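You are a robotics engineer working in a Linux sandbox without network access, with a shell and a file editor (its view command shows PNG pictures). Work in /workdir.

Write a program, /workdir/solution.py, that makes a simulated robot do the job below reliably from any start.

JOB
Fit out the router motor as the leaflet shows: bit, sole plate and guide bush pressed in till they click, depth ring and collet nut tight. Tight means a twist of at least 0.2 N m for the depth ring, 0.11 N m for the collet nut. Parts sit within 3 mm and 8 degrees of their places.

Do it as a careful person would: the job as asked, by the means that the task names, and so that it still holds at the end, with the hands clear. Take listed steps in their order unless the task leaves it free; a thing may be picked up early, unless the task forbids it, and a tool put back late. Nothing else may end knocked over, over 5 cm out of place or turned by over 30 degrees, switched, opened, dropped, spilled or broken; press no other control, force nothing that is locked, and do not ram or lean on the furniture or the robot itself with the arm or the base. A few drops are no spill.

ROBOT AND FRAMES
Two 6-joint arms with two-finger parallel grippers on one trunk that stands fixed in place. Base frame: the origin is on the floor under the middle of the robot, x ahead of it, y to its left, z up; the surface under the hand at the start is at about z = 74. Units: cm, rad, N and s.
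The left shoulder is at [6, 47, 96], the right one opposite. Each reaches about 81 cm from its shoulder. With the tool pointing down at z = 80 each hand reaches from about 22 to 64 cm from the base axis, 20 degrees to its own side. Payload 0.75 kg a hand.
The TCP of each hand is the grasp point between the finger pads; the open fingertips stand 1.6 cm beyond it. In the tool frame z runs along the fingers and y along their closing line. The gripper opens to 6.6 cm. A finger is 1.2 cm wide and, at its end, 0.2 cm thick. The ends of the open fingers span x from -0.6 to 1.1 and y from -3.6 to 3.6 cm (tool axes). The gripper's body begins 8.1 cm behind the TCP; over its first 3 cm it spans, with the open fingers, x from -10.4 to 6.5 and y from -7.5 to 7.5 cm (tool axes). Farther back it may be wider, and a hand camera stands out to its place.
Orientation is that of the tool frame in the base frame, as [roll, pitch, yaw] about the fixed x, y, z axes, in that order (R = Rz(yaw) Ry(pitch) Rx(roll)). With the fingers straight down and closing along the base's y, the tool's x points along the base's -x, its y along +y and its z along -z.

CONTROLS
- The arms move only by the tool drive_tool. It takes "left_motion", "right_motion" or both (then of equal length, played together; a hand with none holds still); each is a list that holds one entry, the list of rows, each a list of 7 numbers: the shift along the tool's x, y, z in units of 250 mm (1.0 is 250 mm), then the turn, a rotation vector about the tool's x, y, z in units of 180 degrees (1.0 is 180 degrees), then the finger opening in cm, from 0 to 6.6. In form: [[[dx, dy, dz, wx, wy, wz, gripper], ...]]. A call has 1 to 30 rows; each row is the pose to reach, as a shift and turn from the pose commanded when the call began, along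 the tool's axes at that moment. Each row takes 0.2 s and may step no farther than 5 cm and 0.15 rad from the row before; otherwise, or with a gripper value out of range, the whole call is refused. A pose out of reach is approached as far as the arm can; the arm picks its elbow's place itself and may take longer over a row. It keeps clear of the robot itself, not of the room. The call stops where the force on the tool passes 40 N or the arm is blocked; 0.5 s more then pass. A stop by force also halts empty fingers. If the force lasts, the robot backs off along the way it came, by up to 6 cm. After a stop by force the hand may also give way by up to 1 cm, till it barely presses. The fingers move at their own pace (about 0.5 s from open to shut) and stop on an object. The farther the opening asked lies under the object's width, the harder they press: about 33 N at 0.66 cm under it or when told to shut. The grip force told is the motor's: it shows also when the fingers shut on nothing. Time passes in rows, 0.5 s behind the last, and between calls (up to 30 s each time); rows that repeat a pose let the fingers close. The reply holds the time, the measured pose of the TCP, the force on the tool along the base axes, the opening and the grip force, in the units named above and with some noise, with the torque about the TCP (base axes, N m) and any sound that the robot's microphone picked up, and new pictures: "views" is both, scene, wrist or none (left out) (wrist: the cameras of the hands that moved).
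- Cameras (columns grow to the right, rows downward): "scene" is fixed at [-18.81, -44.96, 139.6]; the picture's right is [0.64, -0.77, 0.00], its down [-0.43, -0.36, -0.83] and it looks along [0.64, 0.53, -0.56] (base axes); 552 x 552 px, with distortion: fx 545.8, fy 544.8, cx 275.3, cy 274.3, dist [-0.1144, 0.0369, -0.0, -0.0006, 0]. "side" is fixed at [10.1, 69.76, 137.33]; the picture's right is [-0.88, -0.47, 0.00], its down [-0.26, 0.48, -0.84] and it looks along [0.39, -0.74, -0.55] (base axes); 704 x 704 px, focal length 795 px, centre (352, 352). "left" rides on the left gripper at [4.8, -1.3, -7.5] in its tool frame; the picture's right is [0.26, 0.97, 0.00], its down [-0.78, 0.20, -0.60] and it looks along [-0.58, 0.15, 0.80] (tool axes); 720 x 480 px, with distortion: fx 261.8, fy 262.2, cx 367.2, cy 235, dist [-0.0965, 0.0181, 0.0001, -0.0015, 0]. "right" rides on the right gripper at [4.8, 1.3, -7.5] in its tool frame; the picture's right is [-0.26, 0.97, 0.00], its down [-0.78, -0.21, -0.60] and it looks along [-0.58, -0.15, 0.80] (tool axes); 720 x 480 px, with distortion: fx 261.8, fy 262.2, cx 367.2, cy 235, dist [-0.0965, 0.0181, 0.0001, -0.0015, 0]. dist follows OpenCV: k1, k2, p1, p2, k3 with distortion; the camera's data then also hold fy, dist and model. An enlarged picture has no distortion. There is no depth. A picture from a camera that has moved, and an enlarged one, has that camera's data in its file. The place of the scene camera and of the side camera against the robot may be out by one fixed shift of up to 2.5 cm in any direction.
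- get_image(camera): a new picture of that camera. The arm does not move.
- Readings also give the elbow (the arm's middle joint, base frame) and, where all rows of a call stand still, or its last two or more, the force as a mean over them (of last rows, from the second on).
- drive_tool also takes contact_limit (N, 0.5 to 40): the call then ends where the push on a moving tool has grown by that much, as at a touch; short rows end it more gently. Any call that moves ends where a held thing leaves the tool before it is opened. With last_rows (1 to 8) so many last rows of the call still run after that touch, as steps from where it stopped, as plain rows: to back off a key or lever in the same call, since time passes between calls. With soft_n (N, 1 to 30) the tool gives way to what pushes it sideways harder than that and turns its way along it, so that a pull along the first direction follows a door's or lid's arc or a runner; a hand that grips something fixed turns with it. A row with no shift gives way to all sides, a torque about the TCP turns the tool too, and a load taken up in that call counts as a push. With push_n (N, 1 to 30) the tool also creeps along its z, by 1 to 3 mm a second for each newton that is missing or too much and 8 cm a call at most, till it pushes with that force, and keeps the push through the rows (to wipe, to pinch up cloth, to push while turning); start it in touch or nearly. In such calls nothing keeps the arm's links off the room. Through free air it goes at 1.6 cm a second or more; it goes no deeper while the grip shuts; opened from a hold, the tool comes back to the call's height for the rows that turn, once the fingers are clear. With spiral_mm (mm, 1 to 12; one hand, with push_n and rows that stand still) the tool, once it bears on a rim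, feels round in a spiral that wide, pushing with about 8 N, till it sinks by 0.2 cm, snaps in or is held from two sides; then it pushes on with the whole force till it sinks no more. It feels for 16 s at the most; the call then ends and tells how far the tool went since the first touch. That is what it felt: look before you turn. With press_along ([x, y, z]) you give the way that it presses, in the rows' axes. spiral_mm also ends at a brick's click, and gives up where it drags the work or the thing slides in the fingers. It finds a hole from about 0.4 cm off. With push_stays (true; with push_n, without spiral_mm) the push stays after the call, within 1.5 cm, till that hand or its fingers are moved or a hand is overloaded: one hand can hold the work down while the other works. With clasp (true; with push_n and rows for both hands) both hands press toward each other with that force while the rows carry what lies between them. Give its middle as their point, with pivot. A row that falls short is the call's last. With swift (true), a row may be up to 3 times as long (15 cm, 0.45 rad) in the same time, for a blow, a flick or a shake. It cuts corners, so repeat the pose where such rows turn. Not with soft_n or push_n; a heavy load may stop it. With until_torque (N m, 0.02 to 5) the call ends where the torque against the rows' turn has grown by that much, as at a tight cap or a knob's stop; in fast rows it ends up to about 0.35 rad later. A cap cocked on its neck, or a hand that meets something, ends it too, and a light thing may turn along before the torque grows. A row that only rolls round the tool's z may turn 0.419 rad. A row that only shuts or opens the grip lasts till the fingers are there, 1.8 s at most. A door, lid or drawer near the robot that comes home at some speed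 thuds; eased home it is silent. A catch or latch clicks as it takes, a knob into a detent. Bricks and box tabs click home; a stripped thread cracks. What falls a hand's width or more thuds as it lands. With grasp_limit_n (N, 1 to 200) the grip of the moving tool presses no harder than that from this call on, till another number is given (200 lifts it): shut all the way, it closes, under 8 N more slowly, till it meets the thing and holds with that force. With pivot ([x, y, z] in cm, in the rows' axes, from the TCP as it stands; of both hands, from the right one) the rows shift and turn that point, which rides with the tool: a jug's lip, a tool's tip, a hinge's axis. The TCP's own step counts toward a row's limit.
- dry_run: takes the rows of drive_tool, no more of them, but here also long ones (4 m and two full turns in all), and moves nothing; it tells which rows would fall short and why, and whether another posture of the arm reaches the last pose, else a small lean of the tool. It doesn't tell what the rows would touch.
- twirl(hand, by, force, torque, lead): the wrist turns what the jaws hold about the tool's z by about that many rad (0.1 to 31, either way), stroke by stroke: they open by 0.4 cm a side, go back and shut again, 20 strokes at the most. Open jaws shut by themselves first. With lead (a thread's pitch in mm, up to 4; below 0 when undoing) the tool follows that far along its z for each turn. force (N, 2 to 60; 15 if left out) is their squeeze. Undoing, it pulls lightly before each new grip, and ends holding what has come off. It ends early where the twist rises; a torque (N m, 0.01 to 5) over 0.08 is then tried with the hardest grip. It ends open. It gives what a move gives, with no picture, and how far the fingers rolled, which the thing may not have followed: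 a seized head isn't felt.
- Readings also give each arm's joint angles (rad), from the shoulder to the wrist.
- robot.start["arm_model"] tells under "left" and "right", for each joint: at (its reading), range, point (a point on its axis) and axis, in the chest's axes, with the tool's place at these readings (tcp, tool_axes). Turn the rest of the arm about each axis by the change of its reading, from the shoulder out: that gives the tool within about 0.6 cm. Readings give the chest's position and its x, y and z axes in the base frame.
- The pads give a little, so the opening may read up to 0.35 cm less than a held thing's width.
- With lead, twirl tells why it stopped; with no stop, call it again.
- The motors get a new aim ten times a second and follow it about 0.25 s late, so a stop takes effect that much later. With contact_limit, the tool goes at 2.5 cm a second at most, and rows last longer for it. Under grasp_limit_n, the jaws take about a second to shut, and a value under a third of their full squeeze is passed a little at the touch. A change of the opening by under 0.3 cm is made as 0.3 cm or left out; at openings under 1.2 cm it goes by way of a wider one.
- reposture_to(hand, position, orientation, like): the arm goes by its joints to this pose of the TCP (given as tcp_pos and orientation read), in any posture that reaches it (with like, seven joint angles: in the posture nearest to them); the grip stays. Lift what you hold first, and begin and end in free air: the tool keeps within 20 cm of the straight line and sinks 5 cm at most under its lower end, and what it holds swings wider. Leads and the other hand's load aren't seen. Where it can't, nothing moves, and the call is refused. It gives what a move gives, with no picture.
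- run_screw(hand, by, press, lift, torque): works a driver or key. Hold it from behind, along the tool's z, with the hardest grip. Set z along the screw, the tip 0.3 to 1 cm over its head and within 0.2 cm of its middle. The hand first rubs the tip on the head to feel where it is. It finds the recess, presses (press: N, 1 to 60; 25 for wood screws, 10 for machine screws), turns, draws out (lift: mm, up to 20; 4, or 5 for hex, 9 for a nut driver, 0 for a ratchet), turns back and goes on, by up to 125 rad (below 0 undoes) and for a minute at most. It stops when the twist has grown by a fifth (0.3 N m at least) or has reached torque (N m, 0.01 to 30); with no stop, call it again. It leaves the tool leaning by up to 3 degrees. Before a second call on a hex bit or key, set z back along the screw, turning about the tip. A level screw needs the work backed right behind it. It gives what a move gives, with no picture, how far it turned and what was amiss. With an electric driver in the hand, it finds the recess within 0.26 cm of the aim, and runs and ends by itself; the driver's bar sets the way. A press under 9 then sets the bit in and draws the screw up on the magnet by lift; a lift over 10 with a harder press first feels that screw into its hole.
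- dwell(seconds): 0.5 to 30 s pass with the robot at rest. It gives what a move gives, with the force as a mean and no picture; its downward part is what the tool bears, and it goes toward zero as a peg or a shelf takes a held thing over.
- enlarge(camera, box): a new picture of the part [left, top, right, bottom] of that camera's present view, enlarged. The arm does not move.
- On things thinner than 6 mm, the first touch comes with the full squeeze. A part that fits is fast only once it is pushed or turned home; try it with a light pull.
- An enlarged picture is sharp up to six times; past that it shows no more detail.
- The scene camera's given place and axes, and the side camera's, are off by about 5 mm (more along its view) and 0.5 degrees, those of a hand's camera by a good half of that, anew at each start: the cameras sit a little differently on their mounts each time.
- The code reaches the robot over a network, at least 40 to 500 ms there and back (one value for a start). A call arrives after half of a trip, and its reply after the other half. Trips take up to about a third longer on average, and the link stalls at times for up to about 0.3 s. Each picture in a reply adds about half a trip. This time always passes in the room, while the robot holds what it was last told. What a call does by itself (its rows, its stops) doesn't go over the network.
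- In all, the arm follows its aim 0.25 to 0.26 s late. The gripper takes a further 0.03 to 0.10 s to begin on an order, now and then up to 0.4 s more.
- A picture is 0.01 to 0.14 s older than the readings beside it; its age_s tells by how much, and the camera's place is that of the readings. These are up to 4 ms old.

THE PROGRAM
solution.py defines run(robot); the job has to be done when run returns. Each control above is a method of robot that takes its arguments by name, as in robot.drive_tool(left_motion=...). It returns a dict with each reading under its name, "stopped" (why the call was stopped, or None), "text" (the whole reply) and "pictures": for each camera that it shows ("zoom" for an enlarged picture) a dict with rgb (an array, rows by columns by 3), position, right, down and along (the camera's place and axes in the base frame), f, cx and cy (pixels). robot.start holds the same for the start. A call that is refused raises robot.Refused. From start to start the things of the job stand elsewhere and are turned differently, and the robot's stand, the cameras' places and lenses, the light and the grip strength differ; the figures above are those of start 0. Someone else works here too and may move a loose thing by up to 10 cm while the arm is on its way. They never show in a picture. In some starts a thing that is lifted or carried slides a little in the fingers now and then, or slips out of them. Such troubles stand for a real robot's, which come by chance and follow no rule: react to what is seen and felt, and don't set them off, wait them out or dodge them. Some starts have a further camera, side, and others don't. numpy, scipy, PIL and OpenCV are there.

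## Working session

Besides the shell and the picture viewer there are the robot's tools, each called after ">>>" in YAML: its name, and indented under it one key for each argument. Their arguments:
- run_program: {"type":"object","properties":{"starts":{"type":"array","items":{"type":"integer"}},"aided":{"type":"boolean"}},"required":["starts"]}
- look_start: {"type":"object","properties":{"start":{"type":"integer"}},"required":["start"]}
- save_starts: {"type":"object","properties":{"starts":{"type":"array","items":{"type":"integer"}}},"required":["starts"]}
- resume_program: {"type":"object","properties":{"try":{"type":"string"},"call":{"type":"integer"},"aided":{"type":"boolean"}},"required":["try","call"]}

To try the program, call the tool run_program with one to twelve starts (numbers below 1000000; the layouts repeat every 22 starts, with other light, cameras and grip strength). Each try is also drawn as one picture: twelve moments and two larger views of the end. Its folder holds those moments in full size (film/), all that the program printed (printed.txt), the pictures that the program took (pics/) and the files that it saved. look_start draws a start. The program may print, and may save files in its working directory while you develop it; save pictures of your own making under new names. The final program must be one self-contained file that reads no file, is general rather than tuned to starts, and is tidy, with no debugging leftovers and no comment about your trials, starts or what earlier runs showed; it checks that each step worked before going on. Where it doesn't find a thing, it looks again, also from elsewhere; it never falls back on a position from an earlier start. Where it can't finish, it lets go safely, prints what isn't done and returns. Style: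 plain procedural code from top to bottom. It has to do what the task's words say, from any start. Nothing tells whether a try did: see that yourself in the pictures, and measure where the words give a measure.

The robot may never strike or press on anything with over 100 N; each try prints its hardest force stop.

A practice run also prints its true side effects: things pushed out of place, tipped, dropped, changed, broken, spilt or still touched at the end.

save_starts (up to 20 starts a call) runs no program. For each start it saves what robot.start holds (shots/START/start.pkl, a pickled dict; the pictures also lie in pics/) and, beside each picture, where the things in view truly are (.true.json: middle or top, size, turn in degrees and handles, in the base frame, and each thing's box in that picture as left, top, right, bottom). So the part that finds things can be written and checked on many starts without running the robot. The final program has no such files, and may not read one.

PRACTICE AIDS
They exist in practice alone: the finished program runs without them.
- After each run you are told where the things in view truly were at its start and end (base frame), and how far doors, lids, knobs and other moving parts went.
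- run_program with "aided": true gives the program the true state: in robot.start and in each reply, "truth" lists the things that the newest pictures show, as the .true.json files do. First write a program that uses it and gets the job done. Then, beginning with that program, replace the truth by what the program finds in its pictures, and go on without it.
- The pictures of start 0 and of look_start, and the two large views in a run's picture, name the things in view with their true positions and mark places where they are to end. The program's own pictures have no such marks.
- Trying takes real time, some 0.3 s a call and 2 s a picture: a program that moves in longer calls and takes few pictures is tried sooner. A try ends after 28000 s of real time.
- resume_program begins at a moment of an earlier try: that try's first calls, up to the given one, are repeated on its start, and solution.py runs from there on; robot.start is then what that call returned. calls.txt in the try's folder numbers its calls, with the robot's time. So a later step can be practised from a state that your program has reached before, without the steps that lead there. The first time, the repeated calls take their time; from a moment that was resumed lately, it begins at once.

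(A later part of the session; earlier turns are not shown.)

```bash
cd /workdir/dev && cat parts/c_arms.py | grep -v '#DEV$'
```

```text
# ---------------------------------------------------------------- arms
# Joint angles q are the true ones: the readings plus the offsets found by calibration.

LINKS = ((Z, (0, 0, 0)), (Y, (5.955, 0, 30)), (Y, (0, 0, 20)), (Z, (0, 0, 10)), (Y, (0, 0, 10)), (Z, (0, 0, 9.98)))
LOWEST, HIGHEST = np.array([[-2.6, -1.5, 0.42, -2.85, 0.14, -2.85], [2.6, 1.16, 2.85, 2.85, 2.12, 2.85]])
READ_SIGNS = {"left": np.array([-1, 1, 1, -1, 1, -1]), "right": np.ones(6)}
STIFFNESS = np.array([150, 200, 200, 27, 100, 8]) * 100.0   # N cm / rad
SAG = np.array([0, 0.021, 0.006, 0, 0.001, 0])                 # how far a joint at rest settles from its command
DRAG = np.array([0.003, 0.018, 0.007, 0.005, 0.006, 0.005])    # how far it trails besides while it moves
NOTICED = np.array([0.002, 0.002, 0.002, 0.01, 0.004, 0.01])   # the least move that is worth a lead
SLOW = np.array([0, 1, 1, 0, 0, 0])                            # the joints that take long to settle by themselves


def shoulder(hand):
    return np.array([6, 47 * SIDE[hand], 96.0])


def link_poses(hand, q):
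    poses = [frame(shoulder(hand))]
    for joint, (axis, link) in enumerate(LINKS):
        poses.append(poses[-1] @ turn(axis, q[..., joint]) @ frame(link))
    return poses


def tool_at(hand, q=None):
    return link_poses(hand, arms[hand].q if q is None else q)[-1]


def joints_for(hand, pose):
    """The joint angles, elbow up and wrist bent down, that put the tool at the pose or nearest to it."""
    wrist = spot(pose) - 19.98 * pose[..., :3, Z] - shoulder(hand)
    upper, crank = np.hypot(5.955, 30), np.arctan2(5.955, 30)
    bend = np.arccos(np.clip(((wrist ** 2).sum(-1) - upper ** 2 - 900) / (60 * upper), -1, 1))
    q1 = np.arctan2(wrist[..., 1], wrist[..., 0])
    q2 = np.arctan2(norm(wrist[..., :2], axis=-1), wrist[..., 2]) - np.arctan2(30 * np.sin(bend), upper + 30 * np.cos(bend)) - crank
    q3 = bend + crank
    rest = turn(Y, -q2 - q3) @ turn(Z, -q1) @ pose
    return np.stack([q1, q2, q3, np.arctan2(rest[..., 1, 2], rest[..., 0, 2]), np.arccos(np.clip(rest[..., 2, 2], -1, 1)),
                     np.arctan2(rest[..., 2, 1], -rest[..., 2, 0])], -1)


def reachable(q):
    return ((q > LOWEST) & (q < HIGHEST)).all(-1)


def strain(q):
    """Grows as the arm comes near full stretch, a straight wrist or a joint's end."""
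    near = np.maximum(LOWEST + (0.4, 0.4, 0.6, 1.0, 0.3, 0.8) - q, q - HIGHEST + (0.4, 0.3, 0.4, 1.0, 0.3, 0.8))
    return (np.maximum(near, 0) ** 2 * (5, 5, 8, 2, 15, 2)).sum(-1)


def leaning(yaw, tilt):
    """The tool's axes when it leans from straight down towards the yaw, its camera underneath."""
    return turn(Z, yaw) @ turn(Y, np.pi - tilt)


def bearing(hand, point):
    return np.arctan2(*(point - shoulder(hand))[1::-1])


def read_pose(reply, hand):
    return frame(reply[hand + "_tcp_pos"], Rotation.from_euler("xyz", reply[hand + "_orientation"]).as_matrix())


def note(reply):
    """Keeps the readings of a reply."""
    for hand, arm in arms.items():
        arm.q = joints_for(hand, read_pose(reply, hand)) + arm.offset
        arm.opening, arm.force = reply[hand + "_opening"], np.array(reply[hand + "_force"])
        arm.torque = np.array(reply[hand + "_torque"])
    if "snap" in reply["text"] or "click" in reply["text"]:
        clicks.append(reply["time"])
    return reply


def command_for(hand, q, ways=0):
    """The joint angles to command for q, at rest or moving these ways. The shoulder lags the more, the farther the arm is out."""
    arm = arms[hand]
    lags = np.zeros(q.shape) + arm.sag - ways * arm.drag
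    lags[..., 1] *= 0.3 + 0.73 * np.sin(q[..., 1] + 0.2) + 0.36 * np.sin(q[..., 1] + q[..., 2])
    return q - arm.offset - lags


def take_command(robot, hand):
    """Commands the arm to stay where it is, so that its commanded pose is known. A stop or an overload changes that pose."""
    arm = arms[hand]
    q = command_for(hand, arm.q)
    arm.command = tool_at(hand, q)
    angles = Rotation.from_matrix(arm.command[:3, :3]).as_euler("xyz")
    try:
        note(robot.reposture_to(hand=hand, position=spot(arm.command).tolist(), orientation=angles.tolist(),
                                like=np.insert(q * READ_SIGNS[hand], 2, 0).tolist()))
    except robot.Refused:
        arm.command = tool_at(hand, arm.q - arm.offset)


def send(robot, hand, commands):
    """Plays commanded poses. Returns whether every row ran."""
    arm, poses = arms[hand], [arms[hand].command]
    for command in commands:
        step = vector_of(inv(poses[-1]) @ command)
        poses += list(between(poses[-1], command, int(max(norm(step[:3]) / 4.5, norm(step[3:]) / 0.14)) + 1))
    for first in range(1, len(poses), 30):
        batch = np.array(poses[first:first + 30])
        rows = vector_of(inv(arm.command) @ batch) / (25, 25, 25, np.pi, np.pi, np.pi)
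        rows = np.c_[rows, np.full(len(rows), arm.grip)].tolist()
        reply = note(robot.drive_tool(**{hand + "_motion": [rows]}, views="none"))
        arm.command = batch[-1]
        if "left the tool" in reply["text"]:
            arm.load = None
        if reply["stopped"] or "out of reach" in reply["text"]:
            take_command(robot, hand)
            return False
    return True


def yielding(hand, q, force):
    """How far the joints' commands must lead for the tool to push with this force."""
    poses = link_poses(hand, q)
    axes = np.array([pose[:3, axis] for pose, (axis, _) in zip(poses, LINKS)])
    levers = spot(poses[-1]) - spot(np.array(poses[:-1]))
    return np.cross(axes, levers) @ force / STIFFNESS


def follow(robot, hand, path, pace=1.0, free=True, rest=True):
    """Moves through joint angles, each command leading its joint by the lag that friction causes.

    With rest the lead is dropped at the end, else the joints creep on. In free air the lag is learnt
    anew from where they arrive.
    """
    arm = arms[hand]
    path = np.vstack([arm.q, path])
    steps = vector_of(inv(tool_at(hand, path[:-1])) @ tool_at(hand, path[1:]))
    lengths = np.max([norm(steps[:, :3], axis=1) / 3.5, norm(steps[:, 3:], axis=1) / 0.13, abs(np.diff(path, axis=0)).max(1) / 0.25], 0)
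    marks = np.r_[0, np.cumsum(lengths + 1e-9)]
    count = int(marks[-1] / pace) + 2
    speeds = np.minimum(np.minimum(np.arange(count), np.arange(count)[::-1]) + 1, 3)
    times = np.cumsum(speeds) / speeds.sum() * marks[-1]
    aims = np.stack([np.interp(times, marks, angles) for angles in path.T], 1)
    ways = np.clip(np.diff(np.vstack([path[0], aims]), axis=0) / np.diff(np.r_[0, times])[:, None] * marks[-1] / NOTICED, -1, 1)
    last = ways[-1] * SLOW
    aims, ways = np.vstack([aims, path[[-1] * 3]]), np.vstack([ways, ways[-1], last, 0 * last if rest else last])
    done = send(robot, hand, tool_at(hand, command_for(hand, aims, ways)))
    if done and free and abs(arm.q - path[-1]).max() > 0.04:
        take_command(robot, hand)
    elif done and free:
        miss = np.clip(arm.q - path[-1], -0.01, 0.01) * (abs(last) == 1)
        arm.sag, arm.drag = np.clip(arm.sag + 0.25 * miss, SAG - 0.015, SAG + 0.015), arm.drag - 0.25 * miss * last
    return done


def go_straight(robot, hand, goal, **how):
    return follow(robot, hand, joints_for(hand, between(tool_at(hand), goal, 12)), **how)


def rest(robot, hand):
    return send(robot, hand, [tool_at(hand, command_for(hand, arms[hand].q))])


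def approach(robot, hand, goal, way=(0, 0, -1), step=0.13):
    """Closes in on the goal along a way in short steps, steering out all drift. Returns how far short it stays."""
    arm, way = arms[hand], np.array(way, float)
    left = (spot(goal) - spot(tool_at(hand))) @ way
    moving = go_straight(robot, hand, frame(-way * max(left - 0.35, 0)) @ goal, pace=0.3, free=False, rest=False)
    start, lead, trail = arm.command, np.zeros(3), 0
    for _ in range(60):
        miss = spot(goal) - spot(tool_at(hand))
        trail, left = max(0, trail + miss @ way - left), miss @ way
        push = -arm.force @ way
        if not moving or left < 0.06 or trail > 0.3 and push > 9 or trail > 0.9 and push > 2.5:
            break
        aside = np.clip(miss - left * way, -0.25, 0.25)
        ahead = min(step if norm(aside) < 0.1 else step / 2, max(0.6 * left, 0.08))
        lead, trail = lead + 0.4 * aside + ahead * way, 0.9 * trail + ahead
        moving = send(robot, hand, [frame(lead + 0.7 * aside) @ start])
    rest(robot, hand)
    return left


def bear_down(robot, hand, most):
    """Pushes straight down, harder and harder, till something snaps."""
    arm, start, heard = arms[hand], tool_at(hand), len(clicks)
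    push = np.zeros(3)
    for force in np.r_[np.arange(4, most, 2.5), most, most]:
        push += 0.5 * ((0, 0, force) - arm.force)
        sunk = start[2, 3] - tool_at(hand)[2, 3]
        q = joints_for(hand, shift(z=-sunk) @ start)
        if len(clicks) > heard or sunk > 0.9 or not send(robot, hand, [tool_at(hand, command_for(hand, q) - yielding(hand, q, push))] * 2):
            break
    rest(robot, hand)


def set_grip(robot, hand, opening):
    arm = arms[hand]
    arm.grip = opening
    send(robot, hand, [arm.command] * 3)
    return arm.opening


# ---------------------------------------------------------------- keeping clear

def hand_spheres(hand):
    """The shut hand as spheres in the tool frame: x, y, z, radius, and the way along y that each goes on opening."""
    spheres = [(x, s * y, 1.6 - back, 0, s) for back in (0, 0.4, 0.8, 1.3, 2, 2.8, 3.7, 4.7, 5.7, 6.7, 8) for s in (1, -1)
               for x in (-0.5 - 0.3 * min(back, 6.7), 0.1, 0.7 + 0.33 * back * (back < 7)) for y in (0.086 * back, min(0.2 + 0.36 * back, 2.7))]
    spheres += [(x, y, -8.9, 1.4, 0) for x in (-0.9, 0.9) for y in np.linspace(-6.5, 6.5, 8)]
    spheres += [(5.3, -1.3 * SIDE[hand], -8.3, 1.4, 0), (2.8, 0, -9.5, 1.5, 0), (-8.6, 0, -11.2, 3.2, 0), (-4, 0, -11.5, 2.6, 0),
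                (-0.5, 0, -11.5, 3, 0), (0, 0, -15.5, 3.8, 0), (0, 0, -20, 4.5, 0)]
    return np.array(spheres)


def arm_spheres(hand, q, opening):
    """Centres for each row of joint angles, and radii, of spheres that cover the arm."""
    poses, spheres = link_poses(hand, q), hand_spheres(hand)
    centres = spheres[:, :3] + np.multiply.outer(opening, spheres[:, 4:] * (0, 0.5, 0))
    forearm = [spot(poses[2]) + k * (spot(poses[4]) - spot(poses[2])) for k in np.linspace(0, 0.85, 7)]
    return np.concatenate([apply(poses[-1], centres), np.stack(forearm, -2)], -2), np.r_[spheres[:, 3], [4.2] * 7]


def bench_height():
    return fitted["motor"][2, 3] if fitted else 74.0


def room_for(points, radii, skip=()):
    """For each row of spheres, the least distance to the things that aren't skipped."""
    gaps = np.full(points.shape[:-1], 9.0)
    for name, pose in {**things, **fitted}.items():
        near = norm(points - apply(pose, SHAPES[name].middle), axis=-1) < SHAPES[name].size + radii + 5
        if name not in skip and near.any():
            away = distances(SHAPES[name], apply(inv(pose), points[near])) - np.broadcast_to(radii, near.shape)[near]
            gaps[near] = np.minimum(gaps[near], away)
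    return gaps.min(-1)


def room_between(points, radii, hand, q):
    """For each row of spheres, the least distance to an arm at the joint angles q."""
    centres, sizes = arm_spheres(hand, q, OPEN)
    keep = (sizes > 0) | (np.arange(len(sizes)) % 7 == 0)
    few = (radii > 0) | (np.arange(len(radii)) % 7 == 0)
    return (norm(points[:, few, None] - centres[keep], axis=-1) - radii[few, None] - sizes[keep]).min((1, 2))


def room(hand, q, opening=None, skip=(), load=None, alone=False):
    """For each row of joint angles, the clearance of the arm and of its load (name, pose in the tool)."""
    points, radii = arm_spheres(hand, q, arms[hand].opening if opening is None else opening)
    gaps = room_for(points, radii, skip)
    lows = points[..., 2] - radii - bench_height()
    gaps = np.minimum(gaps, np.where(radii > 0, lows, 6 * lows).min(-1))
    if load:
        carried = apply(tool_at(hand, q) @ load[1], SHAPES[load[0]].corners)
        gaps = np.min([gaps, room_for(carried, 0.3, skip), carried[..., 2].min(-1) - bench_height()], 0)
    if not alone:
        gaps = np.minimum(gaps, room_between(points, radii, OTHER[hand], arms[OTHER[hand]].q) - 1.5)
    return gaps


def lifted(hand, q):
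    """Joint angles for the same tool pose, raised and drawn towards the shoulder by various amounts."""
    pose = tool_at(hand, q)
    up, back = grid((0, 5, 11, 18, 26), (0, 6, 14, -5))
    angle = bearing(hand, spot(pose))
    options = joints_for(hand, shift(-back * np.cos(angle), -back * np.sin(angle), up) @ pose)
    return np.vstack([q, options[1:][reachable(options[1:])]])


def route(hand, goal, least):
    """The corners of the shortest way to joint angles that gives all things a wide berth, and never less than the least."""
    arm, best = arms[hand], (np.inf, None)

    def leg(a, b):
        path = np.linspace(a, b, int(abs(b - a).max() / 0.04) + 3)
        gaps, places = room(hand, path, load=arm.load), spot(tool_at(hand, path))
        steps = norm(np.diff(places, axis=0), axis=1) + 4 * abs(b - a).max() / len(path)
        return (steps * (1 + np.maximum(5 - gaps[1:], 0) ** 2 / 3)).sum() if gaps.min() > least else np.inf

    outs = [(leg(arm.q, q), q) for q in lifted(hand, arm.q)]
    ins = [(leg(q, goal), q) for q in lifted(hand, goal)]
    for (first, a), (last, b) in sorted(product(outs, ins), key=lambda pair: pair[0][0] + pair[1][0]):
        if first + last + norm(spot(tool_at(hand, a)) - spot(tool_at(hand, b))) + 4 * abs(b - a).max() < 0.9 * best[0]:
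            best = min(best, (first + last + leg(a, b), [arm.q, a, b, goal]), key=lambda way: way[0])
    return best[1]


def travel(robot, hand, goal):
    """Goes to joint angles, by a tighter way if there is no roomy one. Returns whether it got there."""
    ends = room(hand, np.array([arms[hand].q, goal]), load=arms[hand].load).min()
    corners = route(hand, goal, min(1.0, ends - 0.15)) or route(hand, goal, min(0.3, ends - 0.3))
    return corners is not None and follow(robot, hand, np.vstack([np.linspace(a, b, 12)[1:] for a, b in zip(corners, corners[1:])]))


def withdraw(robot, hand):
    """Draws the empty fingers straight back and up from what stands between them, by the roomiest way."""
    share, (up, back) = np.linspace(0, 1, 12)[1:, None], np.array([(0, 7), (2, 6.5), (4, 5), (6, 2.5), (0, 4), (2, 2)]).T
    q = joints_for(hand, shift(z=share * up) @ tool_at(hand) @ shift(z=-share * back))
    gaps = room(hand, q.reshape(-1, 6)).reshape(len(share), -1)
    worth = (np.minimum(gaps, 1.5) + 20 * np.minimum(gaps, 0.2) + 5 * reachable(q)).sum(0) - strain(q[-1])
    follow(robot, hand, q[:, worth.argmax()], pace=0.4, free=False)


def open_to(robot, hand, opening):
    """Sets the empty fingers, after drawing them back to where they have room for it."""
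    if arms[hand].grip != opening:
        q = joints_for(hand, tool_at(hand) @ shift(z=-np.arange(0, 13, 1.5)))
        gaps = np.min([room(hand, q, width) for width in np.linspace(arms[hand].opening, opening, 6)], 0)
        nearest = np.argmax(np.minimum(gaps, 0.8))
        if nearest == 0 or travel(robot, hand, q[nearest]):
            set_grip(robot, hand, opening)
    return arms[hand].grip == opening


def park(robot, hand):
    """Takes the hand up and aside, out of the other's way."""
    goal = joints_for(hand, shift(30, 34 * SIDE[hand], 106) @ leaning(-0.4 * SIDE[hand], 0.3))
    return abs(goal - arms[hand].q).max() < 0.1 or travel(robot, hand, goal)


def reach_for(robot, hand, goal, opening=None):
    """Travels to joint angles with the fingers at an opening. The other hand is parked first if it is near the way."""
    other, way = OTHER[hand], np.linspace(arms[hand].q, goal, 8)
    if room_between(*arm_spheres(hand, way, OPEN), other, arms[other].q).min() < 9:
        park(robot, other)
    return (opening is None or open_to(robot, hand, opening)) and travel(robot, hand, goal)
```

```bash
cd /workdir/dev && grep -n "wrap\b" parts/*.py hooks.py full.py | head; grep -n "\.found\|\.cost\b\|cost=" parts/*.py; cat parts/d_vision.py parts/e_calibrate.py | grep -v '#DEV$'
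```

```text
parts/a_geometry.py:78:def wrap(angle):
parts/g_plan.py:173:    return Record(cost=cost, hand=hand, grip=grips[hold], pose=picks[hand][1][hold], place=place) if np.isfinite(cost) else None
parts/h_handle.py:33:    say('load %.2f (%.2f) open %.2f' % (found, fits[0][1], arm.opening), 'slip', pv(inv(tool @ held) @ pose), 'at', pv(inv(seat_of(name)) @ pose) if len(views) > 1 else '', [(round(v.found, 2), v.moved.round(2)) for v in views if len(views) > 1])  #DEV
parts/h_handle.py:145:    seen, view.found, _ = fit([view], whole, start, (0.15, 0.15, 0.15, 0.006, 0.006, 0.006), 12, screens)
parts/h_handle.py:170:    say('locate', name, hand, '%.2f' % found, pv(inv(seat_of(name)) @ seen), round(view.found, 2), view.moved.round(2))  #DEV
parts/h_handle.py:317:    say('PLAN', name, job and ("%.1f" % job.cost, job.hand, 'tilt %.0f' % np.degrees(np.pi - lean_of(job.grip)), 'via bench' * (job.place is not None)))  #DEV


# ---------------------------------------------------------------- seeing
# A shape is fitted by moving its edges onto the changes of colour in the pictures.

def camera_pose(picture):
    u, _, vt = np.linalg.svd(np.array([picture["right"], picture["down"], picture["along"]], float).T)
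    return frame(picture["position"], u @ vt)


def place_view(view):
    """Sets the pose of a hand camera's view by the arm's calibration."""
    arm = arms[view.hand]
    view.tool = tool_at(view.hand, view.readings + arm.offset)
    view.pose = view.tool @ arm.mount @ motion(arm.mount_error)
    return view


def take_view(robot, hand, window):
    picture = robot.enlarge(camera=hand, box=[int(round(edge)) for edge in window])["pictures"]["zoom"]
    readings = joints_for(hand, camera_pose(picture) @ inv(arms[hand].mount))
    image = cv2.GaussianBlur(picture["rgb"].astype(np.float32), (0, 0), 0.8)
    return place_view(Record(hand=hand, readings=readings, opening=arms[hand].opening, image=image, slopes=None,
                             focal=picture["f"], centre=np.array([picture["cx"], picture["cy"]])))


def look_at(robot, hand, point, radius):
    """An enlarged view of what lies within the radius of a point."""
    arm = arms[hand]
    x, y, depth = apply(inv(tool_at(hand) @ arm.mount @ motion(arm.mount_error)), point)
    middle = cv2.projectPoints(np.array([[x, y, depth]]), np.zeros(3), np.zeros(3), *arm.lens)[0].ravel()
    half = np.clip(arm.lens[0][0, 0] * radius / depth, 40, 240) * np.array([1.5, 1])
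    middle = np.clip(middle, half, (720, 480) - half)
    return take_view(robot, hand, [*(middle - half), *(middle + half)])


def pixels(view, points):
    seen = apply(inv(view.pose), points)
    return view.focal * seen[..., :2] / np.maximum(seen[..., 2:], 1e-3) + view.centre


def on_level(view, pixel, height):
    """Where the ray through a pixel meets a level plane."""
    way = view.pose[:3, :3] @ np.r_[(pixel - view.centre) / view.focal, 1]
    return spot(view.pose) + way * (height - view.pose[2, 3]) / way[2]


def outline(shape, eye, spacing):
    """Points on a shape's edges, and the edges' directions there."""
    points, ways = [], []
    for kind, start, *sizes in shape.edges:
        if kind == "rim":
            count = max(8, int(2 * np.pi * sizes[0] / spacing))
            circle = turn(Z, (np.arange(count) + 0.5) * 2 * np.pi / count)
            points.append(start + sizes[0] * circle[:, :3, X])
            ways.append(circle[:, :3, Y])
            continue
        segments = [(start, sizes[0] - start)]
        if kind == "flank":
            x, y = eye[:2] - start[:2]
            angles = np.arctan2(y, x) + np.arccos(min(1, sizes[0] / np.hypot(x, y))) * np.array([-1, 1])
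            segments = [(start + sizes[0] * way, np.array([0, 0, sizes[1]])) for way in turn(Z, angles)[:, :3, X]]
        for foot, way in segments:
            steps = np.linspace(0, 1, max(1, int(norm(way) / spacing)) + 2)[1:-1]
            points.append(foot + steps[:, None] * way)
            ways.append(np.tile(way / norm(way), (len(steps), 1)))
    return np.vstack(points), np.vstack(ways)


def edges_in_view(view, shape, pose, screens, spacing=5):
    """The edge points that show: in the shape's frame, as pixels, and their normals in the picture."""
    eye = apply(inv(pose), spot(view.pose))
    scale = view.focal / norm(eye - shape.middle)
    points, ways = outline(shape, eye, spacing / scale)
    places = apply(pose, points)
    seen = pixels(view, places)
    along = (pixels(view, apply(pose, points + 0.01 * ways)) - seen) / 0.01
    length = norm(along, axis=1)
    keep = ((seen > 3) & (seen < np.array(view.image.shape[1::-1]) - 4)).all(1) & (length > 0.2 * scale)
    keep[keep] = ~hidden(shape, points[keep], eye, 0.03)
    for screen, at in screens:
        keep[keep] = ~hidden(screen, apply(inv(at), places[keep]), apply(inv(at), spot(view.pose)), -0.03)
    return points[keep], seen[keep], along[keep, ::-1] * (-1, 1) / length[keep, None]


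def changes_across(view, seen, normals, reach):
    """Offsets along each normal at which the colour changes fastest, and their weights."""
    offsets = np.arange(-reach - 2, reach + 3)
    colours = 0
    for aside in (-1.5, 0, 1.5):
        at = seen[:, None] + offsets[:, None] * normals[:, None] + aside * normals[:, None, ::-1] * (1, -1)
        colours = colours + cv2.remap(view.image, at.astype(np.float32), None, cv2.INTER_LINEAR, borderMode=cv2.BORDER_REPLICATE) / 3
    slope = norm(colours[:, 2:] - colours[:, :-2], axis=2) / 2
    a, b, c = slope[:, :-2], slope[:, 1:-1], slope[:, 2:]
    peak = (b >= a) & (b > c)
    return offsets[2:-2] + peak * 0.5 * (a - c) / np.minimum(a - 2 * b + c, -1e-6), peak * b * b / (b * b + 36)


def fit(views, shape, pose, doubt, reach=16, screens=()):
    """Fits a shape near a pose. Doubt is how far off it may be along and about the base's axes.

    Returns the pose, the share of edge points that were found, and the covariance about the shape's middle.
    """
    pivot, prior = frame(apply(pose, shape.middle)), np.diag(1 / np.square(doubt))
    finest = max(1, *(shape.rough * view.focal / norm(spot(view.pose) - spot(pivot)) for view in views))
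    change, blur = np.zeros(6), max(finest, reach / 2)

    def moved(by):
        return pivot @ motion(by) @ inv(pivot) @ pose

    while True:
        rows = []
        for view in views:
            points, seen, normals = edges_in_view(view, shape, moved(change), screens)
            if len(points) > 2:
                rates = ((pixels(view, apply(moved(change + 1e-4 * np.eye(6)), points)) - seen) * normals).sum(2).T / 1e-4
                rows.append((rates, *changes_across(view, seen, normals, int(2 * blur) + 2)))
        if not rows:
            return pose, 0.0, inv(prior)
        rates, offsets, weights = (np.vstack(column) for column in zip(*rows))
        step = np.zeros(6)
        for _ in range(5):
            pull = weights * np.exp(-0.5 * ((offsets - (rates @ step)[:, None]) / blur) ** 2)
            found = pull.sum(1) / (pull.sum(1) + 0.15)
            weighted = rates.T * found / (8 * blur ** 2)
            step = np.linalg.solve(weighted @ rates + prior, weighted @ ((pull * offsets).sum(1) / (pull.sum(1) + 1e-9)) - prior @ change)
        change += step
        if blur <= finest:
            return moved(change), float(found.mean()), inv(weighted @ rates + prior)
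        blur = max(finest, 0.7 * blur)


def slide(view, shape, pose, reach, screens=()):
    """Slides a shape across the view, by up to reach cm, to where its edges match best. Returns pose and score."""
    _, seen, normals = edges_in_view(view, shape, pose, screens, 7)
    if len(seen) < 3:
        return pose, 0.0
    if view.slopes is None:
        small = cv2.pyrDown(view.image)
        across, down = cv2.Sobel(small, -1, 1, 0) / 8, cv2.Sobel(small, -1, 0, 1) / 8
        slopes = np.array([norm(across * np.cos(a) + down * np.sin(a), axis=2) for a in np.arange(8) * np.pi / 8], np.float32)
        slopes = np.maximum(slopes - 1.2 * np.roll(slopes, 4, 0), 0)
        view.slopes = np.array([cv2.GaussianBlur(slope / (slope + 8), (0, 0), 1.2) for slope in slopes])
    step = 2 * apply(inv(view.pose) @ pose, shape.middle)[2] / view.focal
    span = int(np.clip(reach / step, 1, 90))
    padded = np.pad(view.slopes, ((0, 0), (span, span), (span, span)))
    ways = np.round(np.arctan2(normals[:, 1], normals[:, 0]) * 8 / np.pi).astype(int) % 8
    scores = sum(padded[way, row:row + 2 * span + 1, column:column + 2 * span + 1]
                 for way, (column, row) in zip(ways, np.round(seen / 2).astype(int)))
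    row, column = np.unravel_index(scores.argmax(), scores.shape)
    return frame(view.pose[:3, :2] @ (column - span, row - span) * step) @ pose, float(scores.max() / len(seen))


def fingers_in(view):
    return finger_shape(view.opening), view.tool


# ---------------------------------------------------------------- calibration

def wake(robot):
    for hand in HANDS:
        picture = robot.start["pictures"][hand]
        matrix = np.array([[picture["f"], 0, picture["cx"]], [0, picture.get("fy", picture["f"]), picture["cy"]], [0, 0, 1]])
        arms[hand] = Record(offset=np.zeros(6), sag=SAG, drag=DRAG, grip=OPEN, load=None, mount_error=np.zeros(6),
                            mount=inv(read_pose(robot.start, hand)) @ camera_pose(picture),
                            lens=(matrix, np.array(picture.get("dist", np.zeros(5)), float)))
    things["trunk"] = np.eye(4)
    note(robot.start)
    for hand in HANDS:
        take_command(robot, hand)


def sight_motor(robot, hand, guess, reach):
    """Looks at the motor near a guessed pose. Returns the view, with what it shows, or None."""
    motor = SHAPES["motor"]
    view = look_at(robot, hand, apply(guess, (0, 0, 7)), 11 + reach / 3)
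    middle = frame(apply(guess, motor.middle), view.pose[:3, :3])
    ray = spot(middle) - spot(view.pose)
    options = [frame(farther * ray) @ middle @ turn(Z, roll) @ inv(middle) @ guess
               for farther in (-0.08, 0, 0.08) for roll in (-0.1, -0.05, 0, 0.05, 0.1)]
    options = sorted((slide(view, motor, pose, reach, [fingers_in(view)]) for pose in options), key=lambda option: -option[1])
    fits = [fit([view], motor, pose, (2, 2, 2, 0.08, 0.08, 0.08), 24, [fingers_in(view)]) for pose, _ in options[:3]]
    pose, found, spread = max(fits, key=lambda result: result[1])
    view.motor, view.spread = inv(view.pose) @ pose, spread
    return view if found > 0.55 else None


def find_motor(robot, hand):
    """Finds the motor by its orange body, from one lookout after another."""
    for y, yaw, tilt in ((16, -30, 35), (24, -50, 40), (10, 0, 25), (20, -20, 50)):
        travel(robot, hand, joints_for(hand, shift(32, y * SIDE[hand], 104) @ leaning(yaw * DEG * SIDE[hand], tilt * DEG)))
        view = take_view(robot, hand, (0, 0, 720, 480))
        orange = cv2.inRange(cv2.cvtColor(view.image.astype(np.uint8), cv2.COLOR_RGB2HSV), (5, 150, 70), (18, 255, 255))
        _, _, stats, centres = cv2.connectedComponentsWithStats(cv2.morphologyEx(orange, cv2.MORPH_OPEN, np.ones((3, 3))))
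        for blob in 1 + np.argsort(-stats[1:, cv2.CC_STAT_AREA])[:5]:
            sighting = sight_motor(robot, hand, shift(*on_level(view, centres[blob], 80.5)[:2], 74), 5)
            if sighting:
                return sighting
    return None


def adjust(sightings):
    """Finds the joint offsets, camera mounts and motor pose that explain all sightings of the motor."""
    pivot = frame(SHAPES["motor"].middle)
    doubts = np.r_[np.tile(np.r_[0.01, 0.01, 0.01, 0.06, 0.02, 0.06, [0.2] * 3, [0.008] * 3], 2), 50, 50, 0.3, 0.05]
    weights = [np.linalg.cholesky(inv(view.spread + np.diag(np.square([0.07] * 3 + [0.003] * 3)))).T for view in sightings]

    def misfits(values):
        for hand, own in zip(HANDS, values[:24].reshape(2, 12)):
            arms[hand].q += own[:6] - arms[hand].offset
            arms[hand].offset, arms[hand].mount_error = own[:6].copy(), own[6:].copy()
        fitted["motor"] = shift(*values[24:27] + (48, 0, 74)) @ turn(Z, values[27])
        return np.concatenate([values / doubts] + [weight @ vector_of(inv(fitted["motor"] @ pivot) @ place_view(view).pose @ view.motor @ pivot)
                                                   for view, weight in zip(sightings, weights)])

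    misfits(least_squares(misfits, np.zeros(28), x_scale=doubts, loss="soft_l1", f_scale=2.5).x)


def calibrate(robot):
    """Views the motor from several postures of each arm, to learn where hands and cameras truly are."""
    sightings = []
    for hand in HANDS:
        park(robot, OTHER[hand])
        first = find_motor(robot, hand)
        if not first:
            return False
        sightings.append(first)
        adjust(sightings)
        for yaw, tilt, roll, away in ((0, 28, 55, 24), (0, 28, -55, 24), (-35, 52, 0, 21), (35, 52, 0, 21), (0, 42, 0, 16), (45, 66, 0, 20)):
            middle = apply(fitted["motor"], (0, 0, 8))
            extra = np.arange(0, 13, 3)
            poses = frame(middle) @ leaning(bearing(hand, middle) + yaw * DEG * SIDE[hand], tilt * DEG) @ turn(Z, roll * DEG) @ shift(z=-away - extra)
            options = joints_for(hand, poses)
            options = options[reachable(options) & (room(hand, options) > 3) & (spot(poses)[:, 2] > 91)]
            if len(options) and travel(robot, hand, options[0]):
                view = sight_motor(robot, hand, fitted["motor"], 4)
                if view:
                    sightings.append(view)
                    adjust(sightings)
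    return all(sum(view.hand == hand for view in sightings) >= 3 for hand in HANDS)
```

```bash
cd /workdir/dev && cat parts/f_survey.py | grep -v '#DEV$'
```

```text
# ---------------------------------------------------------------- finding the parts

def tipped(name, axis, degrees):
    """The pose of a thing that has tipped by an angle and lies on the bench at the origin."""
    pose = turn(axis, degrees * DEG)
    return shift(*-apply(pose, SHAPES[name].middle)[:2], -apply(pose, SHAPES[name].corners)[:, 2].min()) @ pose


CELL = 0.2
MAP_X, MAP_Y = np.arange(18, 92, CELL), np.arange(-52, 56, CELL)
LEVELS = (0.2, 0.6, 1.1, 1.7, 2.4, 3.9, 8.85)
LOOKOUTS = ((30, 20, -10, 0), (30, 20, -10, 28), (48, 26, -90, 25), (48, 28, -90, 0), (48, 42, -80, -8), (40, 40, 0, 15))
ROUND = turn(Z, np.arange(0, 360, 10) * DEG)
TURNED = ("ring", "collet", "nut", "bit", "bush")    # the parts that look the same all round
LAID_OUT = {"block": np.eye(4), "sole": shift(z=1.4), **dict.fromkeys(("base", "ring", "nut", "bush", "collet"), np.eye(4))}
IN_BLOCK = {"bit": shift(z=0.4), "shield": shift(0, -5.1, 0.5) @ turn(Z, np.pi / 2)}
FALLEN = {name: [tipped(name, *tip) for tip in tips] for name, tips in {
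    "block": [], "ring": [], "collet": [(Y, 90), (Y, 180)], "nut": [(Y, 90), (Y, 180)], "bit": [(Y, 88.5)],
    "base": [(Y, 90), (Y, -90), (X, 79.5), (X, -79.5)], "shield": [(Y, 90), (X, 90), (X, 0)],
    "sole": [(X, 0), (X, 90), (X, 180)], "bush": [(Y, 123), (Y, 180)]}.items()}
PROPPED = {name: [tipped(name, *tip) for tip in tips] for name, tips in {    # with one side up on the block or the jig
    "ring": [(Y, 22)], "shield": [(Y, 65)], "sole": [(X, 14), (Y, 22), (X, 194), (Y, 202)]}.items()}
STANDING = (0.6, 0.6, 0.1, 0.005, 0.005, 0.15)    # the doubt about the pose of a thing that rests on the bench
LEANING = (0.6, 0.6, 0.3, 0.1, 0.1, 0.15)         # and of one that may lean on something
SURE, FAINT = 0.72, 0.5                           # the share of its outline by which a thing is known, or known again
bench = Record(clear=None, ends=None, surveys=0)  # clear: for each cell of the map, how far it is from anything but bare bench


def bare_bench(views):
    """For each view of one camera, which pixels show the green bench."""
    hues = [cv2.medianBlur(np.log((view.image[..., 1:2] + 4) / (view.image[..., ::2] + 4))[..., [0, 1, 1]], 5)[..., :2] for view in views]
    samples = np.vstack([hue[::8, ::8].reshape(-1, 2) for hue in hues])
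    green = np.median(samples[samples[:, 0] > 0.6 * np.percentile(samples[:, 0], 90)], axis=0)
    masks = []
    for view, hue in zip(views, hues):
        mask = (norm(hue - green, axis=2) < 0.17).astype(np.float32)
        usual = cv2.blur(view.image[..., 1] * mask, (61, 61)) / (cv2.blur(mask, (61, 61)) + 1e-6)
        masks.append(mask * (view.image[..., 1] > 0.68 * usual))
    return masks


def filled(views, masks, height):
    """For each cell of the map, how surely it is filled at this height: no view looks through it to the bench."""
    cells = np.stack(np.meshgrid(MAP_X, MAP_Y, bench_height() + height, indexing="ij"), -1)[:, :, 0]
    through = seen = 0
    for view, mask in zip(views, masks):
        at = pixels(view, cells).astype(np.float32)
        through = through + cv2.remap(mask, at, None, cv2.INTER_LINEAR)
        seen = seen + cv2.remap(np.ones_like(mask), at, None, cv2.INTER_LINEAR)
    return np.exp(-3 * through / (seen + 0.01))


def cell_at(points):
    rows, columns = np.round((points[..., 0] - MAP_X[0]) / CELL), np.round((points[..., 1] - MAP_Y[0]) / CELL)
    return np.clip(rows, 0, len(MAP_X) - 1).astype(int), np.clip(columns, 0, len(MAP_Y) - 1).astype(int)


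def place_leaflet(occupied):
    """Finds the leaflet's stand behind the motor, and the wall behind that, by their footprints."""
    front = np.array([(-9.65, y, 0) for y in np.linspace(-20, 20, 21)])
    ends = np.array([(x, y, 0) for x in np.linspace(-8, 0, 5) for y in (-21, 21)])
    inward = np.vstack([np.tile((1, 0, 0), (len(front), 1)), -np.sign(ends) * (0, 1, 0)])
    x, y, yaw = grid(np.arange(14, 30, 0.7), np.arange(-18, 18, 0.7), np.arange(-12, 13, 2) * DEG)
    poses = fitted["motor"] @ shift(x, y) @ turn(Z, yaw)
    inside, outside = (occupied[cell_at(apply(poses, np.vstack([front, ends]) + step * inward))].mean(1) for step in (0.6, -0.6))
    things["leaflet"] = poses[np.argmax(inside - outside)]
    things["wall"] = shift(MAP_X[np.flatnonzero(occupied.mean(1) < 0.7).max()], 0, bench_height())


def screens_for(view, name):
    """What may hide the named thing in a view."""
    return [fingers_in(view)] + [(SHAPES[other], pose) for other, pose in {**things, **fitted}.items() if other not in (name, "wall", "trunk")]


def match(views, name, poses, doubt, shape=None, tries=4):
    """Fits a thing from the likeliest of the poses in the views that show it best. Returns the best score and pose."""
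    shape, middle = shape or SHAPES[name], apply(poses[0], SHAPES[name].middle)

    def worth(view):
        inside = (abs(pixels(view, middle) - (360, 240)) < (350, 230)).all()
        return inside and len(edges_in_view(view, shape, poses[0], screens_for(view, name))[0])

    views, best = [view for view in sorted(views, key=worth, reverse=True)[:3] if worth(view)], (0.0, poses[0])
    screens = [screens_for(view, name) for view in views]
    slid = [[slide_level(view, shape, pose, hiding) for view, hiding in zip(views, screens)] for pose in poses]
    for index in np.argsort([-sum(score for _, score in starts) for starts in slid])[:tries if views else 0]:
        fits = [fit([view], shape, start, doubt, 10, hiding) for view, hiding, (start, _) in zip(views, screens, slid[index])]
        pose = max(fits, key=lambda result: result[1])[0]
        resting = settled(shape, pose, poses[index])
        score = np.mean([found for _, found, _ in fits]) - 0.1 * max(abs(apply(pose, shape.middle) - apply(resting, shape.middle))[2] - 0.4, 0)
        buried = name != "block" and "block" in things and distances(SHAPES["block"], apply(inv(things["block"]) @ resting, [shape.middle]))[0] < 0
        if score > best[0] and not buried:
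            best = score, resting
    return best


def slide_level(view, shape, pose, screens):
    """Like slide, for a thing that keeps its height."""
    slid, score = slide(view, shape, pose, 0.5 + shape.size / 2.5, screens)
    ray = apply(slid, shape.middle) - spot(view.pose)
    return frame(ray * (pose[2, 3] - slid[2, 3]) / ray[2]) @ slid, score


def settled(shape, pose, guess):
    """Brings a fitted pose to the level of the guess, and to its posture unless it clearly leans."""
    change = pose @ inv(guess)
    if lean_of(change) < 0.1:
        pose = frame(apply(pose, shape.middle)) @ turn(Z, yaw_of(change)) @ frame(-apply(guess, shape.middle)) @ guess
    return shift(z=apply(guess, shape.corners)[:, 2].min() - apply(pose, shape.corners)[:, 2].min()) @ pose


def unexplained(fills, level):
    """A level of the map without the things that are known and without what lies off the bench."""
    known = np.zeros(fills[level].shape, np.uint8)
    for name, pose in {**things, **fitted}.items():
        corners = apply(pose, SHAPES[name].corners)
        if corners[:, 2].min() < bench_height() + level + 0.5 < corners[:, 2].max() + 0.6:
            outline = cv2.convexHull(np.stack(cell_at(corners)[::-1], 1).astype(np.int32))
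            cv2.fillConvexPoly(known, outline, 1)
            cv2.polylines(known, [outline], True, 1, 15 if name in ("leaflet", "wall") else 5)
    return fills[level] * (1 - known) * bench.ends


def headed(name, postures):
    """The postures turned to every heading that makes a difference."""
    return np.vstack([ROUND[:1 if name in TURNED and abs(posture[2, 2]) > 0.99 else 36] @ posture for posture in postures])


def likely_places(fills, name, postures, count):
    """Where the map, level by level, looks most like the thing with free space round it. Returns the poses to try at each place."""
    shape, left = SHAPES[name], {level: unexplained(fills, level) for level in LEVELS}
    span = np.arange(-int(shape.size / CELL) - 7, int(shape.size / CELL) + 8) * CELL
    poses, likeness, places = headed(name, postures), -9, []
    for pose in poses[::2] if len(poses) > 36 else poses[:18]:
        responses = []
        for level in LEVELS:
            cells = np.stack(np.meshgrid(span, span, level, indexing="ij"), -1).reshape(-1, 3)
            away = distances(shape, apply(inv(pose), cells)).reshape(len(span), -1)
            inside, around = away < 0.05, (away > 0.3) & (away < 1.2)
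            if inside.any():
                responses.append(cv2.filter2D(left[level], -1, inside / inside.sum() - around / around.sum()))
        likeness = np.maximum(likeness, np.mean(responses, 0))
    for _ in range(count):
        row, column = np.unravel_index(likeness.argmax(), likeness.shape)
        cv2.circle(likeness, (int(column), int(row)), int(shape.size / CELL) + 4, -9, -1)
        places.append(shift(MAP_X[row], MAP_Y[column], bench_height()) @ poses)
    return places


def map_bench(views):
    """Maps the bench from views of both cameras. Returns how surely each cell is filled, level by level."""
    views = sorted(views, key=lambda view: view.hand)
    masks = sum((bare_bench([view for view in views if view.hand == hand]) for hand in HANDS), [])
    fills = {level: filled(views, masks, level) for level in LEVELS}
    bare = (np.minimum(fills[0.2], fills[1.1]) < 0.6).astype(np.uint8)
    bench.clear = cv2.distanceTransform(bare, cv2.DIST_L2, 3) * CELL
    patch = max(cv2.findContours(bare, cv2.RETR_EXTERNAL, cv2.CHAIN_APPROX_SIMPLE)[0], key=cv2.contourArea)
    bench.ends = cv2.erode(cv2.fillConvexPoly(0 * bare, cv2.convexHull(patch), 1), np.ones((9, 9)))
    place_leaflet(fills[0.2] > 0.7)
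    return fills


def viewpoints(hand, point):
    """Joint angles from which the hand's camera sees a point from near by: up to two, from different sides."""
    yaw, tilt, away = grid(bearing(hand, point) + np.arange(-120, 121, 20) * DEG, np.array([0, 15, 30]) * DEG, (16, 19, 23, 28))
    tools = leaning(yaw, tilt)
    sight = (tools @ arms[hand].mount)[:, :3, Z] + (0, 0, -0.4)
    sight *= (away / norm(sight, axis=1))[:, None]
    tools[:, :3, 3] = point - sight - spot(tools @ arms[hand].mount)
    options, chosen = joints_for(hand, tools), []
    hidden_by = room_for(point - np.linspace(2.5 / away, 1, 15).T[..., None] * sight[:, None], 0.0) < 1
    costs = np.where(reachable(options) & (room(hand, options, OPEN, alone=True) > 3), strain(options) + away / 6 + 5 * hidden_by, np.inf)
    while len(chosen) < 2 and np.isfinite(costs.min()):
        chosen.append(options[costs.argmin()])
        costs[abs(yaw - yaw[costs.argmin()]) < 70 * DEG] = np.inf
    return chosen


def close_views(robot, point, radius):
    views = []
    for hand in sorted(HANDS, key=lambda hand: norm(point - shoulder(hand))):
        for q in viewpoints(hand, point):
            if len(views) < 2 and reach_for(robot, hand, q, OPEN):
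                views.append(look_at(robot, hand, point, radius))
    return views


def recognise(views, name, poses):
    """The score and pose of a thing in close views, as it rests or, if that fits clearly better, as it leans."""
    shape = SHAPES[name]
    score, pose = match(views, name, poses, STANDING, tries=10)
    if name == "collet":
        ends = np.array([pose, pose @ about(shape.middle, turn(X, np.pi))])
        return match(views, name, np.vstack(ends[:, None] @ ROUND[:6]), STANDING, SLIT_COLLET, 12)
    if name in PROPPED:
        poses = np.vstack([poses, shift(*apply(poses[0], shape.middle)[:2], bench_height()) @ headed(name, PROPPED[name])])
    leaning_score, leaning_pose = match(views, name, poses, LEANING, tries=10)
    return (leaning_score, leaning_pose) if leaning_score > score + 0.06 else (score, pose)


def red_only(view):
    red, green, blue = np.moveaxis(view.image, 2, 0)
    mask = (red > 1.6 * green + 10) & (green - blue < 0.25 * (red - blue))
    return Record(**{**vars(view), "image": cv2.GaussianBlur(np.float32(60 * np.dstack([mask] * 3)), (0, 0), 1), "slopes": None})


def red_spots(reds):
    """Up to three places over the bench where two or more views show something red, the surest first."""
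    points, spots = [], []
    for view in reds:
        _, _, stats, centres = cv2.connectedComponentsWithStats(np.uint8(view.image[..., 0] > 30))
        points += [on_level(view, centre, bench_height() + height)
                   for centre in centres[1:][stats[1:, cv2.CC_STAT_AREA] > 30] for height in np.arange(0.4, 21, 0.15)]
    points = np.array([(0, 0, 0), *points], float)
    votes = sum(cv2.remap(cv2.GaussianBlur(view.image[..., 0], (0, 0), view.focal / 100), pixels(view, points[:, None]).astype(np.float32),
                          None, cv2.INTER_LINEAR)[:, 0] for view in reds)
    votes = votes * (abs(points[:, Y]) < 46) * bench.ends[cell_at(points)] * (distances(SHAPES["leaflet"], apply(inv(things["leaflet"]), points)) > -0.5)
    while len(spots) < 3 and votes.max() > 70:
        spots.append(points[votes.argmax()])
        votes[norm(points - spots[-1], axis=1) < 4] = 0
    return spots


def recognise_bit(views):
    """The score and pose of the bit in close views. It is known by its red cutter, as its bright shank mirrors the bench."""
    reds = [red_only(view) for view in views]
    spots = red_spots(reds)
    if not spots:
        return 0.0, np.eye(4)

    def likeness(pose):
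        return (pose[2, 3] > bench_height() - 0.2) * sum(slide(view, shape, pose, 0.25, screens_for(view, "bit"))[1]
                                                        for shape, both in ((SHAPES["bit"], views), (CUTTER, reds)) for view in both)

    pose = frame(spots[0] - CUTTER.middle)
    for headings, tilts in ((range(0, 360, 12), range(8, 140, 12)), (range(0, 360, 45), (0, 3, 6, 10, 15, 180))):
        heading, tilt = grid(headings, tilts) * DEG
        pose = max(pose @ about(CUTTER.middle, turn(Z, heading) @ turn(Y, tilt)), key=likeness)
        fits = [fit(reds, CUTTER, pose @ shift(z=along), (0.4, 0.4, 0.4, 0.005, 0.005, 0.005), 24, screens_for(views[0], "bit")) for along in (-0.6, 0, 0.6)]
        pose, found, _ = max(fits, key=lambda result: result[1])
    return found, pose


def survey(robot, wanted, lost=None):
    """Looks the bench over from above and notes where the wanted things are. The lost one may have fallen."""
    views, aside = [], (0, 1, -1)[bench.surveys % 3]
    bench.surveys += 1
    for hand in HANDS[::-1]:
        park(robot, OTHER[hand])
        open_to(robot, hand, OPEN)
        for x, y, yaw, tilt in LOOKOUTS:
            q = joints_for(hand, shift(x + 2 * aside, (y + 4 * aside) * SIDE[hand], 106) @ leaning((yaw + 15 * aside) * DEG * SIDE[hand], tilt * DEG))
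            if reachable(q) and travel(robot, hand, q):
                views += [take_view(robot, hand, window) for window in ((0, 0, 360, 240), (360, 0, 720, 240))]
    for name in wanted:
        things.pop(name, None)
    fills = map_bench(views)
    for name in [name for name in LAID_OUT if name in wanted and name != lost]:
        for poses in likely_places(fills, name, [LAID_OUT[name]], 5):
            score, pose = match(views, name, poses, STANDING)
            if score > SURE:
                things[name] = pose
                break
    for name in sorted(wanted, key=lambda name: (name in IN_BLOCK, name == lost)):
        if name in IN_BLOCK and name != lost and "block" in things:
            things[name] = things["block"] @ IN_BLOCK[name]
        elif name not in things:
            search(robot, name, views, fills)
    if "sole" in things and abs(things["sole"][2, 3] - bench_height() - LAID_OUT["sole"][2, 3]) < 0.1:
        things["rest"] = things["sole"] @ inv(LAID_OUT["sole"])


def sightings_of(robot, name, views, fills):
    """Looks closely at the likeliest places of a thing, in whatever way it may lie there. Yields score and pose for each."""
    if name == "bit":
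        for point in red_spots([red_only(view) for view in views]):
            yield recognise_bit(close_views(robot, point, 6))
        return
    places = likely_places(fills, name, ([LAID_OUT[name]] if name in LAID_OUT else []) + FALLEN[name], 9)
    if name in IN_BLOCK and "block" in things:
        places.insert(0, [things["block"] @ IN_BLOCK[name]])
        places += [things["block"] @ shift(0, y, 1.8) @ headed(name, FALLEN[name][:1]) for y in (0, -3, 3, -6, 6)]
    ranks = [0.01 * order - match(views, name, poses, STANDING)[0] for order, poses in enumerate(places)]
    places = [places[order] for order in np.argsort(ranks)[:4]]
    if name in PARTS and PARTS[name].on in fitted:
        places.append([seat_of(name)])
    for poses in places:
        yield recognise(close_views(robot, apply(poses[0], SHAPES[name].middle), SHAPES[name].size + 1.5), name, poses)


def search(robot, name, views, fills):
    best = FAINT + 0.05
    for score, pose in sightings_of(robot, name, views, fills):
        if score > best:
            best, things[name] = score, pose
        if score > SURE - 0.08:
            break
```

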